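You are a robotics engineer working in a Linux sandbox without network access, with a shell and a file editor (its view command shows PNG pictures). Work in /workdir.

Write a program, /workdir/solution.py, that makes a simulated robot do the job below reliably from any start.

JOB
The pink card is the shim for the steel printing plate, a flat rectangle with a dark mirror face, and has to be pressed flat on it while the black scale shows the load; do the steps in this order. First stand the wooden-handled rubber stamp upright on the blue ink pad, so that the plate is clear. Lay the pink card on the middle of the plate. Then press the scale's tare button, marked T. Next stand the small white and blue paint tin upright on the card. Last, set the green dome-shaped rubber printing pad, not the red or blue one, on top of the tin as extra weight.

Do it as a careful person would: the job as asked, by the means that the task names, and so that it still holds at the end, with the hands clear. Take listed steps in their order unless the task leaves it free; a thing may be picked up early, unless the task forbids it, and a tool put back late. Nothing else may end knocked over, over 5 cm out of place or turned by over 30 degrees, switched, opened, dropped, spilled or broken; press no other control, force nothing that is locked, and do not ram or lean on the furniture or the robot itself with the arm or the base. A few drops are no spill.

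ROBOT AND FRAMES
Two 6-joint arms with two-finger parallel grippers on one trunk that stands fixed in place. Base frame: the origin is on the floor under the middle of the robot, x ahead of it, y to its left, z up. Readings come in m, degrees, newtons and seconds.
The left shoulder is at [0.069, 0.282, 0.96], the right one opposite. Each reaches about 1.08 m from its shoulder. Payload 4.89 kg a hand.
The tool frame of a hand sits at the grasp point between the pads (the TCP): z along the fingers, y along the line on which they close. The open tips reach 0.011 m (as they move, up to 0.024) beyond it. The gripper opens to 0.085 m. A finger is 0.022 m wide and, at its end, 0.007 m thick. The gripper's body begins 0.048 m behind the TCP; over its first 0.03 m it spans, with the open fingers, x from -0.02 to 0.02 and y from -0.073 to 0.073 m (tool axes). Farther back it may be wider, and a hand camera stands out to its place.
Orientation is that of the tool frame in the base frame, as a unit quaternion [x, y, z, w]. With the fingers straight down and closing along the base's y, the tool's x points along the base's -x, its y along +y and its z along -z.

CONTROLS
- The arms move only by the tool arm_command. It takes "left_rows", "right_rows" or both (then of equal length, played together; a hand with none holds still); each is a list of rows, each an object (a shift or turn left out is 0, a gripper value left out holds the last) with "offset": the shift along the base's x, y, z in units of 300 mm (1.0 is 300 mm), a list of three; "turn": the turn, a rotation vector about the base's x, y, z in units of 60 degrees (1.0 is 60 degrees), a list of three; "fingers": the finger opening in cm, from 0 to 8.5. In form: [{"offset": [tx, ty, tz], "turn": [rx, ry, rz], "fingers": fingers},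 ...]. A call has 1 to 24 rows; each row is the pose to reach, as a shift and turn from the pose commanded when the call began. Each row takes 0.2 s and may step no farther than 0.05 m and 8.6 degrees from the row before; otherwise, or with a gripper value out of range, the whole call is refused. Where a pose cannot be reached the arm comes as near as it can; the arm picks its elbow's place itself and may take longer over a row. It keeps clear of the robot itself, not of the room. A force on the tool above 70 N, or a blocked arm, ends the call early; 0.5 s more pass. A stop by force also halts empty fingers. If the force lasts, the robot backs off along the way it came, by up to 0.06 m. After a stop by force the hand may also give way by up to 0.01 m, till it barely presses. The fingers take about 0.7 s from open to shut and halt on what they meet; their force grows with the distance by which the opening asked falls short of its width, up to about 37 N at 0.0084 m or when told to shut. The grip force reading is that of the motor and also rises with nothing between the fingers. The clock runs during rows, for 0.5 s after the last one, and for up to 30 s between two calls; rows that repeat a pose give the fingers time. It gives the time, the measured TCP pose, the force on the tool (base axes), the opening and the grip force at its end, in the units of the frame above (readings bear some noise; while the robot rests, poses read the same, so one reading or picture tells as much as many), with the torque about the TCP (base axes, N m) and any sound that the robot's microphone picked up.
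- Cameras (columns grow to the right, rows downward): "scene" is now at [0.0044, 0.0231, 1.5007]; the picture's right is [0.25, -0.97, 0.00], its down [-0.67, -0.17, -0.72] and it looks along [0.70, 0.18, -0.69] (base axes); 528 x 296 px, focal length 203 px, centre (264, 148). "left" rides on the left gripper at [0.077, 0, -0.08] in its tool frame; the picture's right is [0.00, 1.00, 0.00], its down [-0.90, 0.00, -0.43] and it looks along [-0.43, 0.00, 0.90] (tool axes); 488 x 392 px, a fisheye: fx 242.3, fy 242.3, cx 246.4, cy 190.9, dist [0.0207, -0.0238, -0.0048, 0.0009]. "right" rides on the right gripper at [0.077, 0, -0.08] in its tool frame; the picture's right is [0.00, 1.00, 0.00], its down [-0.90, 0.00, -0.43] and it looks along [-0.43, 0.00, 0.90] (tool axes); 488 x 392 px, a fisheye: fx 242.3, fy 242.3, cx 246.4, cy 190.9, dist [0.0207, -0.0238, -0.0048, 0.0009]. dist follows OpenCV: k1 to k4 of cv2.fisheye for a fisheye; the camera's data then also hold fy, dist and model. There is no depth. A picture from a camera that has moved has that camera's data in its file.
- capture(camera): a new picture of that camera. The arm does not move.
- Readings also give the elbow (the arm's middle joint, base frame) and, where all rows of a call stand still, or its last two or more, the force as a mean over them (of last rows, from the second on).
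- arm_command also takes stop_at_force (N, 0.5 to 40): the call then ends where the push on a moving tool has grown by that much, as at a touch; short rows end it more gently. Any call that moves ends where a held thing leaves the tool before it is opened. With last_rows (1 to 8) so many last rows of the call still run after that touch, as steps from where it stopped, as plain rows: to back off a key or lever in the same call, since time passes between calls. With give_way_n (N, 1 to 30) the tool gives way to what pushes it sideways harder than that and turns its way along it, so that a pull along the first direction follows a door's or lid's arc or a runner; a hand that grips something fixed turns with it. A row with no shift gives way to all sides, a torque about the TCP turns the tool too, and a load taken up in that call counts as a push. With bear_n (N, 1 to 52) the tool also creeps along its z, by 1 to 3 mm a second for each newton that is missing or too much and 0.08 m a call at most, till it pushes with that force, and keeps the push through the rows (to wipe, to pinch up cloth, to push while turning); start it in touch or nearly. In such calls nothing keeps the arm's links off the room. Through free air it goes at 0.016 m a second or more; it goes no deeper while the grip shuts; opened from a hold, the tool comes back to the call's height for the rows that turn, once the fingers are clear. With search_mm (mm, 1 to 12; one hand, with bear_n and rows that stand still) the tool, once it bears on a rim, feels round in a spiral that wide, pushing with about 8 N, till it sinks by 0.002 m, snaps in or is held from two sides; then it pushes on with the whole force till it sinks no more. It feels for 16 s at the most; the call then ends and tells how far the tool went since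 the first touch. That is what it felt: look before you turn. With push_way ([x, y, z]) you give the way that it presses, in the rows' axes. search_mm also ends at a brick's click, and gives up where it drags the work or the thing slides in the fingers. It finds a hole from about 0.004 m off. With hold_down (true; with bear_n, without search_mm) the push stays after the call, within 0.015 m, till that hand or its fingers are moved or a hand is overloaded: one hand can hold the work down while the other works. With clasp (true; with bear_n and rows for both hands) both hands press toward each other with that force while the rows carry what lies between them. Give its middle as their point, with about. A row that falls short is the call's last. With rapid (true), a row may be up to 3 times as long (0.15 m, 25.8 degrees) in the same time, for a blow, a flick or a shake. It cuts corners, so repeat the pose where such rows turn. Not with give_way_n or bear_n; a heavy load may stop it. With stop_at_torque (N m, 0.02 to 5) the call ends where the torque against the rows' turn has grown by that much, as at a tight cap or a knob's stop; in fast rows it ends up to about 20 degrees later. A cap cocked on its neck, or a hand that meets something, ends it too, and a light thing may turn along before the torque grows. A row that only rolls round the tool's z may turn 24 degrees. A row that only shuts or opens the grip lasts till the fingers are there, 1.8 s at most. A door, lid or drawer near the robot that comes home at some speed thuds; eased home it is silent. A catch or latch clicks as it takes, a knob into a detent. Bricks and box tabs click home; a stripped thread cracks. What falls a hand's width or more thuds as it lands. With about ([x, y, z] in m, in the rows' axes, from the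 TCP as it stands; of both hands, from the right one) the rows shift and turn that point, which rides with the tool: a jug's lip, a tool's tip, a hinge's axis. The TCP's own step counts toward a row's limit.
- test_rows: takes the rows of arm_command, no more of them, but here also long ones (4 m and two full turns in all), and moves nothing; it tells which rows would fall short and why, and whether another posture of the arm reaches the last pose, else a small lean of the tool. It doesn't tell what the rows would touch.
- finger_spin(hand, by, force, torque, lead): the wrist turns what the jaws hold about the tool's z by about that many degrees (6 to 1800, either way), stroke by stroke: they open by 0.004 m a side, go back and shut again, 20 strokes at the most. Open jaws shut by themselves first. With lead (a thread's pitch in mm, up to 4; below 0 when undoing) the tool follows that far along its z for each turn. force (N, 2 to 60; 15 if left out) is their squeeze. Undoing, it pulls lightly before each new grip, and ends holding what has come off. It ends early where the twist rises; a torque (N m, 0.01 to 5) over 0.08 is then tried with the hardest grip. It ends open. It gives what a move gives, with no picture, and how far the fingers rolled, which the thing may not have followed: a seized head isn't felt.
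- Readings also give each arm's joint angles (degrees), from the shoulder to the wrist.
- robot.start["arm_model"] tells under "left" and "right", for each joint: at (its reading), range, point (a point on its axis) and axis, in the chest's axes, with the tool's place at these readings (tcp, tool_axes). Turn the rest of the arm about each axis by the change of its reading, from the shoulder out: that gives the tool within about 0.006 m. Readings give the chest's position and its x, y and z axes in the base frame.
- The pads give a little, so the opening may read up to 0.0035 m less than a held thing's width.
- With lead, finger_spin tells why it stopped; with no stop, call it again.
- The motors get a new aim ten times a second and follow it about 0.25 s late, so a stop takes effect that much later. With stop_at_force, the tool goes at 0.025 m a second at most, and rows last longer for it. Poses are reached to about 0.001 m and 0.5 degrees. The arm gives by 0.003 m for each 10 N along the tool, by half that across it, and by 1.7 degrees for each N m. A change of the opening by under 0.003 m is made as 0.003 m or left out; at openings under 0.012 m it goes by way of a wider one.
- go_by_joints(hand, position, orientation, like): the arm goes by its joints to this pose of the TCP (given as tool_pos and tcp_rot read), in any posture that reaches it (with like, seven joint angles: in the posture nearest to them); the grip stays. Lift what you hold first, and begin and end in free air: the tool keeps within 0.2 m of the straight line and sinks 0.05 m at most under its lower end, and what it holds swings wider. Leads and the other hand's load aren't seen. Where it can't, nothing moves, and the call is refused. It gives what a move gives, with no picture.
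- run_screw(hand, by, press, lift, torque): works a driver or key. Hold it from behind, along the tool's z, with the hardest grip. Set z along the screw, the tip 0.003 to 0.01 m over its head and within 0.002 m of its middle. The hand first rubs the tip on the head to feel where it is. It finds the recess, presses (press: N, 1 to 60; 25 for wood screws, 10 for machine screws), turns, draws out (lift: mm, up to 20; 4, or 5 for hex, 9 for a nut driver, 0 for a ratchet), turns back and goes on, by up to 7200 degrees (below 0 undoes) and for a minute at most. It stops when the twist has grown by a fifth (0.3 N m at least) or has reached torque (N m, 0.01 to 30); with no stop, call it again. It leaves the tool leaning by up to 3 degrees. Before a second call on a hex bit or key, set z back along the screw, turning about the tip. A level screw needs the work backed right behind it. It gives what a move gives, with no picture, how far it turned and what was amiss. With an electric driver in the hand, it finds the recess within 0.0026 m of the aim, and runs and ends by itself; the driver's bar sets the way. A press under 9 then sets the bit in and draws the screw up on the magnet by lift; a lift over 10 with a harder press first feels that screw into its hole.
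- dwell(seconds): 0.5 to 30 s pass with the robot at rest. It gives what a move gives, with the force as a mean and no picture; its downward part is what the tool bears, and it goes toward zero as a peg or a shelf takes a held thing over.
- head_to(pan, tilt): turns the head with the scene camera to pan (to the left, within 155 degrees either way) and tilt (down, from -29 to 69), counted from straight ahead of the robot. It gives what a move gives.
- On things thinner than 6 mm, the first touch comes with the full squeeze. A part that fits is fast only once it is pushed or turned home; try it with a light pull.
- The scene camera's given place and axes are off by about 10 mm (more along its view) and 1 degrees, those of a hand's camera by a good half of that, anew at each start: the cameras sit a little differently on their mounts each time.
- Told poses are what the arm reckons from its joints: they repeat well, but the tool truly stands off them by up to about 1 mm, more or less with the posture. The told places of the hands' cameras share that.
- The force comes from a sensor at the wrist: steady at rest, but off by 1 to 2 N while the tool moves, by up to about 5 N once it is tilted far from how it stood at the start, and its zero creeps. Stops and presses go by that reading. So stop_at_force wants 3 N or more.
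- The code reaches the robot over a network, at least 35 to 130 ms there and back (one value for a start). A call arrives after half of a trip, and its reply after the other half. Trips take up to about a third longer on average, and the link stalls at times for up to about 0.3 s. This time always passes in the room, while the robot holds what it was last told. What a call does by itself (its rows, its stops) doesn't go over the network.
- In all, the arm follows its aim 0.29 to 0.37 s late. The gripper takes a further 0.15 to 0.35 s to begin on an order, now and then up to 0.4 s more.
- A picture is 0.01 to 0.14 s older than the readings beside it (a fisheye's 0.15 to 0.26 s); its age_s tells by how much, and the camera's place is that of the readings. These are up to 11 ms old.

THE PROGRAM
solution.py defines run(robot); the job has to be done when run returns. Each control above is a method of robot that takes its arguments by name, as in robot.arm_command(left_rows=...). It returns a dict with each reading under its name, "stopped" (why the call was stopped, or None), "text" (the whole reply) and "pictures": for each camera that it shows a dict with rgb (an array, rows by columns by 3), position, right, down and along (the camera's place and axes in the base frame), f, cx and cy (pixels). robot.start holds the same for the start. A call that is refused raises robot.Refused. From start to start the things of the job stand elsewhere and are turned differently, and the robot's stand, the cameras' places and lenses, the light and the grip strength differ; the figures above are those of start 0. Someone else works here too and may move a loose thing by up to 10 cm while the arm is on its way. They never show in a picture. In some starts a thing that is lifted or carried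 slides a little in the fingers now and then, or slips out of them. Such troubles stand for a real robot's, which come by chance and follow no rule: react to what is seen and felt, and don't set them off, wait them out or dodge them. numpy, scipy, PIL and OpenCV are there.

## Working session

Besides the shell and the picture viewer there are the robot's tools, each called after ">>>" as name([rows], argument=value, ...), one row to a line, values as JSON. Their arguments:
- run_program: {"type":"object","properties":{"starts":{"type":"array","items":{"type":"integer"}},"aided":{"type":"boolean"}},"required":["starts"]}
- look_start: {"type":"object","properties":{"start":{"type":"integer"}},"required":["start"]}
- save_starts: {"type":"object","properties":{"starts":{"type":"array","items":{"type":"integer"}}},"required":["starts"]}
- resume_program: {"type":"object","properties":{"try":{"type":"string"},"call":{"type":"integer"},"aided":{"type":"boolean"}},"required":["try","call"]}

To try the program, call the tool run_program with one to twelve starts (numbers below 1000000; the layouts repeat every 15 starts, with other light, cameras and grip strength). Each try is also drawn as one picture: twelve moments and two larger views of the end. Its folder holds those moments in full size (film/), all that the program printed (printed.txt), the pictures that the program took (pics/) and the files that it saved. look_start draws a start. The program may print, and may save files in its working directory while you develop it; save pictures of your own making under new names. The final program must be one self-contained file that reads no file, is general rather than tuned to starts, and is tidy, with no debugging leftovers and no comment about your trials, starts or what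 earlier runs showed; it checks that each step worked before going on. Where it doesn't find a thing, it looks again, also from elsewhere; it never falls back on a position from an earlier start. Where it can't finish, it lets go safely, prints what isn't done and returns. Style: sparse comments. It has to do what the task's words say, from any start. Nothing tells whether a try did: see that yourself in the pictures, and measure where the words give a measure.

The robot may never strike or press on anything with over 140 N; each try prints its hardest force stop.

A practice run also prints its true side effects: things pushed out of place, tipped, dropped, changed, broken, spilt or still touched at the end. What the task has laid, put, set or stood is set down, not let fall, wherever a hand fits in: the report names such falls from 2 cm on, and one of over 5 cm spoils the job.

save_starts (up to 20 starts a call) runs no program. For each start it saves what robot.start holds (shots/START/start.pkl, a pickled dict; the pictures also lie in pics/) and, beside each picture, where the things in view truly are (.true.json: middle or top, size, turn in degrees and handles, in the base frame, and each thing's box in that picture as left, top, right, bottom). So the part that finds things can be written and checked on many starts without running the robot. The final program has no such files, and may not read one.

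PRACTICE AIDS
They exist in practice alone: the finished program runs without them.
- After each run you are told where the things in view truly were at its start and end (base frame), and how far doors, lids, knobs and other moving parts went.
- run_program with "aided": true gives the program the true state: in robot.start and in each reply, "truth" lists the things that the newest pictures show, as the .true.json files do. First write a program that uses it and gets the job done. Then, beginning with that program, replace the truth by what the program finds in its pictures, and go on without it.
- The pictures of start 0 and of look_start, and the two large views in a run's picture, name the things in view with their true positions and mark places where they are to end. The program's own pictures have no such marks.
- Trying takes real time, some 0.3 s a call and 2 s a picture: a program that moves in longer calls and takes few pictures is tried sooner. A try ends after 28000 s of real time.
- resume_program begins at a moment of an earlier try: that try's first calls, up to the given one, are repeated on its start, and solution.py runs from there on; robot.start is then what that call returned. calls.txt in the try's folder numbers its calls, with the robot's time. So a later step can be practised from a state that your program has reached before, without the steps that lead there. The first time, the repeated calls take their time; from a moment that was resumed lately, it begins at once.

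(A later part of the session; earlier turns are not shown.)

```bash
cd /workdir && cat dev/job.py dev/debug.py dev/load.py
```

```text
# height of the TCP over the foot, width there, and the opening that clears it
HOLDS = {"stamp": (0.062, 0.0326, 0.065), "tin": (0.045, 0.074, 0.085), "green pad": (0.028, 0.054, 0.085)}
# x, distance out from the middle of the work, yaw outwards, lean and number of pictures
STATIONS = ((0.55, 0.36, 30, 35, 2), (0.62, 0.33, 62, 0, 2), (0.52, 0.2, 0, 0, 1), (0.6, 0.07, -75, 0, 2))
HOVER = 0.07
CARD_LENGTH = 0.127
OVERHANG = 0.042


def card_grip(hand, far_end, yaw, slope, dip, opening):
    """TCP pose with the card's near end on the lower finger while the card rises from `far_end` by `slope`."""
    rotation = pointing_ahead(yaw, dip, SIDES[hand.side])
    near_end = far_end - CARD_LENGTH * (np.cos(np.radians(slope)) * heading(yaw) - np.sin(np.radians(slope)) * UP)
    return near_end + rotation.apply([0, -SIDES[hand.side] * opening / 2, -0.002]), rotation


class Job:
    def __init__(self, robot):
        self.hands = [Hand(robot, side) for side in SIDES]
        self.hand = self.room = None
        self.middle = np.clip(np.mean([hand.position[1] for hand in self.hands]), 0.0, 0.2)
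        self.things = [make() for make in (make_scale, make_felt, make_card, make_stamp, make_tin, make_dome)]
        self.scale, self.felt, self.card, self.stamp, self.tin, self.dome = self.things

    # --- moving about

    def travel(self, hand, position, rotation, opening=None):
        """Takes a hand to a pose, clear of everything, once the other hand is out of the way."""
        if hand is not self.hand:
            self.hand = hand
            for other in self.hands:
                if other is not hand:
                    self.park(other)
        if opening is not None and abs(opening - hand.opening) > 0.003:
            hand.grip(opening)
        self.go(hand, position, rotation)

    def go(self, hand, position, rotation):
        path = self.room.route(hand, position, rotation) if self.room else [(position, rotation)]
        if path is None:
            raise Setback(f"no clear way for the {hand.side} hand")
        legs = [path[:1], path[1:]] if self.room and path[0][0][2] > hand.position[2] + 0.01 else [path]
        if path[-1][0][2] > position[2] + 0.001:
            legs.append([(position, rotation)])
        for leg in legs:
            self.must(hand.follow(leg, step=0.025 if hand.load else 0.04))

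    def park(self, hand):
        s = SIDES[hand.side]
        position = np.array([0.42, 0.62 * s, 1.17])
        if np.linalg.norm(hand.position - position) > 0.02:
            self.go(hand, position, pointing_down(20 * s))

    @staticmethod
    def must(stopped):
        if stopped:
            raise Setback(stopped)

    def let_go(self):
        """Sets down whatever is still held, and lifts the hand off."""
        hand = self.hand
        if hand and hand.thing:
            if hand.opening > HOLDS.get(hand.thing.name, (0, 0.009))[1] - 0.008:
                lowest = np.vstack(hand.in_room(hand.load))[:, 2].min()
                hand.touch_down(hand.position - (lowest - BENCH) * UP, 4)
            self.release(hand)

    def release(self, hand):
        hand.carry_along()
        opening = HOLDS.get(hand.thing.name, (0, 0, 0.035))[2]
        hand.thing, hand.load = None, []
        hand.grip(opening)
        hand.move(hand.position + HOVER * UP, step=0.02)

    # --- looking

    def survey(self, shift=0.0):
        """Looks over the whole bench with both hands, and maps it."""
        views, clouds = [], []
        for hand in self.hands:
            s, sets = SIDES[hand.side], []
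            for x, y, yaw, lean, count in STATIONS:
                sets.append([])
                for step in 0.045 * np.arange(count):
                    position = np.array([x - shift, self.middle + s * (y + shift), 1.17])
                    position += step * heading(s * (yaw - np.copysign(90, yaw)))
                    self.travel(hand, position, pointing_down(s * yaw, lean), 0.085)
                    sets[-1].append(hand.look())
            if not hand.mount.any() and not calibrate([pictures[0] for pictures in sets], BENCH):
                hand.mount[:] = 0
                raise Setback(f"the {hand.side} camera's pictures do not agree")
            views += sum(sets, [])
            clouds += [stereo(*pair) for pair in sets if len(pair) == 2]
        room = Room(views, self.things)
        if self.scale.position is None and spot(self.stamp, views, PLATE_TOP, room.on_bench):
            spot_scale(self.scale, views, self.stamp.position)
        self.room = room
        missing = [thing for thing in self.things if not self.see(thing, views)]
        room.furnish(views, np.vstack(clouds))
        return missing

    def see(self, thing, views):
        """Updates a thing's place from the views; tells whether they show it."""
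        if thing is self.scale:
            return thing.position is not None and spot_scale(thing, views, thing.position)
        order = self.things.index(thing)
        ground = np.maximum(self.room.heights([t for t in self.things[:order] if t is not self.stamp]), BENCH)
        covers = [part for t in self.things[order + 1:] if t.position is not None for part in t.placed(t.body)]
        last = BENCH if thing.position is None else thing.position[2]
        for z in sorted(np.unique(ground), key=lambda level: abs(level - last)):
            def allowed(pose):
                return self.room.on_bench(pose) and abs(ground[self.room.index(pose)] - z) < 0.001

            if spot(thing, views, float(z), allowed, covers):
                return True
        return False

    def find(self, thing):
        """Looks for a thing from where the hand is, then from two more sides, then all over the bench."""
        hand = self.hand
        if np.linalg.norm(hand.position - thing.position) < 0.2 and self.see(thing, [hand.look()]):
            return
        lean, yaw = np.meshgrid((0, 20, 40), np.arange(-180, 180, 30))
        rotations, seen_from = pointing_down(yaw, lean), []
        positions = thing.top - 0.16 * rotations.apply(UP)
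        for _ in range(2):
            costs = np.array([self.room.ease(h, positions, rotations, 0.085, rise=0) + lean.ravel() / 20
                              + (h is not self.hand) + sum(4 * (np.abs(wrap(yaw.ravel() - y)) < 80) for y in seen_from)
                              for h in self.hands])
            h, best = np.unravel_index(costs.argmin(), costs.shape)
            if np.isfinite(costs[h, best]):
                seen_from.append(yaw.ravel()[best])
                self.travel(self.hands[h], positions[best], rotations[best], 0.085)
                if self.see(thing, [self.hand.look()]):
                    return
        if thing in self.survey() and thing in self.survey(0.08):
            raise Unfinished(f"the {thing.name} is not to be seen")

    def confirm(self, thing, hand, within):
        """Looks again at a thing that the hand is about to meet."""
        position, yaw = thing.position, thing.yaw
        hand.carry_along()
        if not self.see(thing, [hand.look()]):
            raise Setback(f"the {thing.name} is not where it was")
        if np.linalg.norm(thing.position - position) > within or abs(wrap(thing.yaw - yaw, 180)) > 500 * within:
            raise Setback(f"the {thing.name} has moved")

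    # --- stamp, tin and pad

    def choose_hold(self, thing, support):
        height, _, opening = HOLDS[thing.name]
        lean, yaw = np.meshgrid((0, 12, -12, 24, -24), np.arange(-180, 180, 15), indexing="ij")
        turn, costs = support.yaw - thing.yaw if thing.period else 0, []
        for hand in self.hands:
            here, there = (self.room.ease(hand, foot + height * UP, pointing_down(yaw + a, lean), opening, [thing])
                           .reshape(yaw.shape) for foot, a in ((thing.position, 0), (support.top, turn)))
            there = np.minimum(there, np.roll(there, 12, 1)) if thing.period else there.min(1, keepdims=True)
            costs.append(here + there + np.abs(lean) / 15)
        h, *best = np.unravel_index(np.argmin(costs), np.shape(costs))
        if not np.isfinite(np.min(costs)):
            raise Setback(f"no room to take the {thing.name}")
        return self.hands[h], pointing_down(yaw[tuple(best)], lean[tuple(best)])

    def pick(self, thing, support):
        height, width, opening = HOLDS[thing.name]
        hand, rotation = self.choose_hold(thing, support)
        self.travel(hand, thing.position + (height + HOVER) * UP, rotation, opening)
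        self.confirm(thing, hand, 0.012)
        self.must(hand.move(thing.position + (height + 0.05) * UP, rotation))
        self.must(hand.move(thing.position + height * UP, rotation, step=0.005, stop_at_force=5))
        self.confirm(thing, hand, 0.005)
        hand.grip(width - 0.012)
        hand.take(thing)
        if abs(hand.opening - width) > 0.007:
            raise Setback(f"the fingers did not close on the {thing.name}")
        return hand

    def put(self, hand, thing, support):
        for _ in range(3):
            hand.carry_along()
            turns = support.yaw - thing.yaw + np.array([0, 180]) if thing.period else np.arange(-180, 180, 15)
            rotations = Rot.from_rotvec(np.outer(turns, UP), degrees=True) * hand.rotation
            positions = support.top - rotations.apply(hand.foot)
            costs = self.room.ease(hand, positions, rotations, HOLDS[thing.name][2], [thing]) + np.abs(wrap(turns)) / 90
            if not np.isfinite(costs.min()):
                raise Setback(f"no room to set the {thing.name} down")
            position, rotation, before = positions[costs.argmin()], rotations[int(costs.argmin())], support.top
            self.travel(hand, position + 0.025 * UP, rotation)
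            hand.carry_along()
            view = hand.look()
            self.see(support, [view])
            if np.linalg.norm(support.top - before) < 0.008:
                break
        if not hand.touch_down(position, 3):
            raise Setback(f"nothing bears the {thing.name}")
        self.release(hand)

    def rests_on(self, thing, support):
        turned = abs(wrap(thing.yaw - support.yaw, 180)) if thing.period else 0
        return np.linalg.norm(thing.position - support.top) < 0.006 and turned < 10

    def stand(self, thing, support):
        self.find(support)
        for _ in range(7):
            try:
                self.put(self.pick(thing, support), thing, support)
            except Setback as why:
                print(why)
                self.let_go()
            self.find(thing)
            if self.rests_on(thing, support):
                return
        raise Unfinished(f"the {thing.name} does not stand on the {support.name}")

    # --- card

    def edge_places(self):
        """Where the card would jut over the front edge for one of the hands to pinch it."""
        ahead = -np.degrees(np.arctan(self.room.slope))
        for hand, y in product(self.hands, np.arange(0.03, 0.181, 0.03)):
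            s = SIDES[hand.side]
            yaw, crossing = ahead - 20 * s, np.array([self.room.offset - s * y * self.room.slope, -s * y, BENCH])
            position = crossing + (CARD_LENGTH / 2 - OVERHANG) * heading(yaw)
            if self.can_pinch(hand, position, yaw):
                yield position, yaw

    def can_pinch(self, hand, position, yaw):
        near_end, s = position - CARD_LENGTH / 2 * heading(yaw), SIDES[hand.side]
        if not (-0.051 < self.room.inward(near_end) < -0.031 and 0.0 < -s * near_end[1] < 0.19 and 8 < -s * yaw < 32):
            return False
        far_end = position + CARD_LENGTH / 2 * heading(yaw)
        places, rotations = zip(*[card_grip(hand, far_end, yaw, slope, 20, 0.01) for slope in (0, 20)])
        return np.isfinite(self.room.ease(hand, np.array(places), Rot.concatenate(rotations), 0.03, [self.card])).all()

    def slide_path(self, places):
        """Positions and turns of the card along the clearest way to one of the places."""
        card, room = self.card, self.room
        free = room.relief(0, [card]) < card.position[2] + 0.004
        space = np.where(free, ndimage.distance_transform_edt(free), -ndimage.distance_transform_edt(~free)) * room.CELL
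        outline = shell((-0.0635, 0.0635), (-0.038, 0.038), (0, 0))[:, :2] @ [1, 1j]
        t, paths = np.linspace(0, 1, 25), []
        detours = [0, *(r * np.exp(1j * a) for r in (0.04, 0.09) for a in np.arange(8) * np.pi / 4)]
        for (position, yaw), detour, turning in product(places, detours, ((0, 0.85), (0, 0.4), (0.45, 0.85))):
            start, end = card.position[:2] @ [1, 1j], position[:2] @ [1, 1j]
            track = np.interp(t, [0, 0.5, 1], [start, (start + end) / 2 + detour, end])
            turns = np.interp(t, turning, [0, wrap(yaw - card.yaw, 180)])
            swept = track[:, None] + np.exp(1j * np.radians(card.yaw + turns))[:, None] * outline
            gaps = space[room.index(np.stack([swept.real, swept.imag], -1))].min(1)
            positions = np.c_[track.real, track.imag, np.full(len(t), card.top[2] + tip_reach(0.085))]
            if room.inward(positions[12]) > room.inward(position) - 0.002 or not detour:
                cost = np.abs(np.diff(track)).sum() + 0.001 * abs(turns[-1]) + 60 * np.maximum(0.02 - gaps, 0).mean()
                paths.append((cost, positions, turns))
        return [path[1:] for path in sorted(paths, key=lambda path: path[0])[:6]]

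    def slide(self, places):
        """Draws the card along under the open fingertips."""
        card = self.card
        for positions, turns in self.slide_path(places):
            ways = [(hand, pointing_down(card.yaw + side + turns)) for hand in self.hands for side in (90, -90)]
            costs = [self.room.ease(hand, positions + 0.02 * UP, rotations, 0.085, [card]).mean()
                     + 1e3 * (np.ptp(posture(hand.side, positions, rotations.as_matrix())[2]) > 250)
                     + 0.3 * (hand is not self.hand) for hand, rotations in ways]
            if min(costs) < 1e3:
                break
        else:
            raise Setback("no room to slide the card")
        hand, rotations = ways[np.argmin(costs)]
        self.travel(hand, positions[0] + 0.09 * UP, rotations[0], 0.085)
        self.confirm(card, hand, 0.012)
        self.must(hand.move(at_height(card.position, positions[0, 2] + 0.015), step=0.01, stop_at_force=5))
        self.confirm(card, hand, 0.005)
        fade = np.linspace(1, 0, len(turns))
        positions = positions + np.outer(fade, (card.position - positions[0]) * [1, 1, 0])
        hand.touch_down(positions[0], 3, beyond=0.005)
        if abs(hand.position[2] - positions[0, 2]) > 0.006:
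            raise Setback("the fingertips are not on the card")
        positions[:, 2] = hand.position[2]
        path = list(zip(positions, rotations))
        stride = 1 if np.linalg.norm(positions[-1] - positions[0]) > 0.03 or abs(turns[-1]) > 15 else 6
        stopped = hand.follow(path[:1] * 4 + path[stride::stride], step=0.012, turn=5.0, bear_n=9)
        card.position, card.yaw = at_height(hand.position, card.position[2]), card.yaw + turns[-1]
        hand.move(hand.position + 0.1 * UP, step=0.02)
        self.must(stopped)

    def pinch(self, hand):
        """Takes the jutting end of the card by its faces and lifts it about its far end."""
        card = self.card

        def grip(slope, dip, opening):
            yaw = wrap(card.yaw, 180)
            return card_grip(hand, card.position + CARD_LENGTH / 2 * heading(yaw), yaw, slope, dip, opening)

        back = -heading(wrap(card.yaw, 180))
        position, rotation = grip(0, 50, 0.01)
        self.travel(hand, position + 0.02 * back + 0.09 * UP, rotation, 0.03)
        self.confirm(card, hand, 0.006)
        position, rotation = grip(0, 20, 0.01)
        self.must(hand.follow([(position + 0.045 * back + 0.06 * UP, rotation), (position + 0.045 * back, rotation)]))
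        self.must(hand.move(position, rotation, step=0.005, stop_at_force=5))
        hand.grip(0.013)
        self.must(hand.follow([grip(slope, 20, 0.013) for slope in np.arange(2, 21, 2)]))
        hand.grip(0.0)
        hand.thing, hand.foot, hand.front = card, (0.002 + CARD_LENGTH / 2) * UP, UP
        hand.load = [shell((-0.038, 0.038), (0, 0), (0.002, 0.002 + CARD_LENGTH))]
        if hand.opening < 0.001:
            raise Setback("the fingers did not close on the card")

    def lay(self, hand):
        """Stands the card's far end on the plate, lowers its near end on one finger and draws that out."""
        plate, dip = self.scale, 50

        def grip(slope, opening):
            yaw = wrap(plate.yaw, 180)
            return card_grip(hand, plate.position + CARD_LENGTH / 2 * heading(yaw), yaw, slope, dip, opening)

        for _ in range(3):
            position, rotation = grip(dip, 0.0015)
            self.travel(hand, position + 0.02 * UP, rotation)
            self.see(plate, [hand.look()])
            if np.linalg.norm(grip(dip, 0.0015)[0] - position) < 0.005:
                break
        hand.move(position + 0.001 * UP, step=0.002, stop_at_force=3)
        hand.thing, hand.load = None, []
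        slopes = np.linspace(dip, 11, 16)
        openings = np.interp(slopes, (30, dip), (0.034, 0.013))
        hand.command([grip(dip, 0.013)] * 2, 0.013)
        hand.command([grip(*step) for step in zip(slopes, openings)], openings)
        self.card.position, self.card.yaw = plate.position, plate.yaw
        hand.move(hand.position - 0.028 * heading(wrap(plate.yaw, 180)), step=0.003)
        hand.move(hand.position + 0.09 * UP, step=0.02)

    def lay_card(self):
        card, plate = self.card, self.scale
        for _ in range(14):
            self.find(card)
            try:
                if card.position[2] > PLATE_TOP - 0.001:
                    self.find(plate)
                    if np.linalg.norm(card.position - plate.position) < 0.004 and abs(wrap(card.yaw - plate.yaw, 180)) < 4:
                        return
                    self.slide([(plate.position, plate.yaw)])
                elif able := [h for h in self.hands if self.can_pinch(h, card.position, wrap(card.yaw, 180))]:
                    self.pinch(able[0])
                    self.lay(able[0])
                else:
                    self.slide(list(self.edge_places()))
            except Setback as why:
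                print(why)
                self.let_go()
        raise Unfinished("the card does not lie on the middle of the plate")

    # --- tare

    def tare(self):
        scale, rotations = self.scale, pointing_down(self.scale.yaw + np.arange(-180, 180, 30))
        for force in (4, 7, 12):
            button = scale.placed([TARE])[0] + tip_reach(0) * UP
            costs = np.array([self.room.ease(hand, button, rotations, 0, [scale]) + 0.5 * (hand is not self.hand)
                              for hand in self.hands])
            h, best = np.unravel_index(costs.argmin(), costs.shape)
            hand = self.hands[h]
            self.travel(hand, button + HOVER * UP, rotations[int(best)], 0.0)
            self.confirm(scale, hand, 0.004)
            hand.touch_down(button, force, beyond=0.006)
            hand.move(button + HOVER * UP, step=0.02)
            hand.look()
            return

    def steps(self):
        return [("standing the stamp on the ink pad", lambda: self.stand(self.stamp, self.felt)),
                ("laying the card on the plate", self.lay_card),
                ("taring the scale", self.tare),
                ("standing the tin on the card", lambda: self.stand(self.tin, self.card)),
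                ("setting the green pad on the tin", lambda: self.stand(self.dome, self.tin))]


def run(robot):
    job = Job(robot)
    steps = job.steps()
    try:
        missing = job.survey() and job.survey(0.08)
        if missing:
            raise Unfinished("not to be seen: " + ", ".join(thing.name for thing in missing))
        while steps:
            steps[0][1]()
            steps.pop(0)
    except (Unfinished, Setback, robot.Refused) as why:
        print(f"{why}; not done: " + ", ".join(name for name, _ in steps))
        job.let_go()
    for hand in job.hands:
        job.park(hand)


# ---------------- development logging (not part of the final file)
import pickle, time, traceback
_LOG, _STATE = [], {"truth": {}, "n": 0, "t": 0}
_NAMES = {"stamp": "rubber stamp", "ink pad": "stamp pad", "card": "delivery card", "tin": "small enamel tin",
          "green pad": "spare printing pad", "scale": "steel printing plate"}
np.set_printoptions(precision=4, suppress=True, linewidth=200)
_OUT = open("log.txt", "w")
def _say(*a):
    print("%3d %5.1f" % (_STATE["n"], _STATE["t"]), *a, file=_OUT, flush=True)
class _Robot:
    def __init__(s, robot):
        s._r, s.start, s.Refused = robot, robot.start, robot.Refused
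    def __getattr__(s, name):
        def call(**kw):
            r = getattr(s._r, name)(**kw)
            _STATE["n"] += 1; _STATE["t"] = r.get("clock", _STATE["t"])
            if name == "capture":
                _STATE["truth"] = {t["name"]: t for t in r.get("truth", [])}
            elif name == "arm_command":
                side = "left" if "left_rows" in kw else "right"
                extra = [l for l in r["text"].split("\n") if "sound" in l or "heard" in l]
                _say("  cmd", side, len(kw[side + "_rows"]), {k: v for k, v in kw.items() if "rows" not in k}, r[side + "_tool_pos"], "F", r[side + "_ft_force"], "T", r[side + "_ft_torque"],
                     "op", r[side + "_opening"], r[side + "_finger_force"], "STOP " + r["stopped"] if r["stopped"] else "", *extra)
            return r
        return call
_look = Hand.look
def _look2(self):
    v = _look(self)
    _LOG.append(dict(n=_STATE["n"], side=self.side, picture=v.picture, mount=self.mount, gripper=v.gripper, truth=_STATE["truth"],
                     position=self.position, quat=self.rotation.as_quat(), opening=self.opening, load=self.thing and self.thing.name))
    _say("  look", self.side, len(_LOG) - 1)
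    return v
Hand.look = _look2
_see = Job.see
def _see2(self, thing, views):
    t0 = time.process_time(); ok = _see(self, thing, views)
    t = _STATE["truth"].get(_NAMES[thing.name]) if len(views) == 1 else next((l["truth"][_NAMES[thing.name]] for l in _LOG[::-1] if _NAMES[thing.name] in l["truth"]), None)
    err = ""
    if t and thing.position is not None:
        c = np.array(t.get("centre", t.get("top")))
        err = "err %s %.1f true %s tilt %s" % (((thing.position - c)[:2] * 1000).round(1), wrap(thing.yaw - t["yaw"] + 90 * (thing.name == "scale"), 180) if thing.period or thing.name == "scale" else 0, c, t.get("tilt"))
    _say("SEE", thing.name, ok, thing.position, round(float(thing.yaw), 1), err, "%.1fs" % (time.process_time() - t0))
    return ok
Job.see = _see2
def _trace(name):
    inner = getattr(Job, name)
    def outer(self, *a, **k):
        _say(name.upper(), *[getattr(x, "name", getattr(x, "side", "")) for x in a])
        try:
            return inner(self, *a, **k)
        except (Setback, Unfinished) as e:
            _say("RAISED in", name, repr(e)); raise
    setattr(Job, name, outer)
for _n in ("survey", "find", "pick", "put", "slide", "pinch", "lay", "tare", "let_go", "stand", "lay_card"):
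    if hasattr(Job, _n): _trace(_n)
_init = Job.__init__
def _init2(self, robot):
    _init(self, robot); _STATE["job"] = self
Job.__init__ = _init2
_run = run
def run(robot):
    t0 = time.time()
    try:
        _run(_Robot(robot))
    finally:
        job = _STATE["job"]
        room = job.room and dict(tall=job.room.tall, low=job.room.low, slope=job.room.slope, offset=job.room.offset)
        pickle.dump(dict(looks=_LOG, room=room), open("log.pkl", "wb"))
        print("calls %d, looks %d, clock %.0f, real %.0f" % (_STATE["n"], len(_LOG), _STATE["t"], time.time() - t0))
import sys,glob,pickle,time,os
exec(''.join(open('/workdir/dev/'+f+'.py').read() for f in ('core','view','survey','find','scale','arm','room') if os.path.exists('/workdir/dev/'+f+'.py')))
np.set_printoptions(precision=4,suppress=True,linewidth=200)
def mkview(pic,mount,op=0.085):
    A=np.array([pic[k] for k in('right','down','along')]).T
    C=np.array([[0,1,0],[-0.9033,0,-0.4289],[-0.4289,0,0.9033]]).T
    R=A@C.T; p=pic['position']-R@[0.0766,0,-0.08]
    return View(pic,mount,[g@R.T+p for g in gripper_parts(op)])
def load(d):
    log=pickle.load(open(d+'/log.pkl','rb')); V={}
    cf=d+'/mounts.pkl'; M=pickle.load(open(cf,'rb')) if os.path.exists(cf) else {}
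    for side in('left','right'):
        mount=M.get(side,np.zeros(6)); V[side]=[mkview(r['pictures'][side],mount) for t,c,r in log if c==side]
        if side not in M: calibrate(V[side][:4],0.91); M[side]=mount
    pickle.dump(M,open(cf,'wb'))
    return V,{t['name']:t for _,_,r in log for t in r['truth']}
def looks(d):
    if not d.startswith('runs'): d=sorted(glob.glob('/workdir/runs/*_start'+d))[-1]
    L=pickle.load(open(d+'/log.pkl','rb'))
    for l in L['looks']: l['view']=View(l['picture'],l['mount'],l['gripper'])
    return L['looks'],L['room']
def crop(v,p,r=0.06,n=130,col=None,parts=None):
    c=v.project(p); s=max(np.linalg.norm(v.project(p+d)-c) for d in np.eye(3)*r); s=int(min(s,300)); c=np.clip(c,-200,700).astype(int)
    cut=lambda im: cv2.resize(cv2.copyMakeBorder(im,600,600,600,600,0)[600+c[1]-s:600+c[1]+s,600+c[0]-s:600+c[0]+s],(n,n),interpolation=cv2.INTER_LINEAR)
    im=cut(np.ascontiguousarray(v.rgb[:,:,::-1]))
    if col:
        d=v.draw(parts) if parts else v.open_sight*0
        im=np.vstack([im,cut(np.dstack([(1-v.open_sight)*160,d*255,v.coloured(col)*255]).astype(np.uint8))])
    return im
def sheet(ims,cols,out='/workdir/v/a.png'):
    ims=list(ims)+[ims[0]*0]*(-len(ims)%cols)
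    cv2.imwrite(out,np.vstack([np.hstack(ims[i:i+cols]) for i in range(0,len(ims),cols)]))
```

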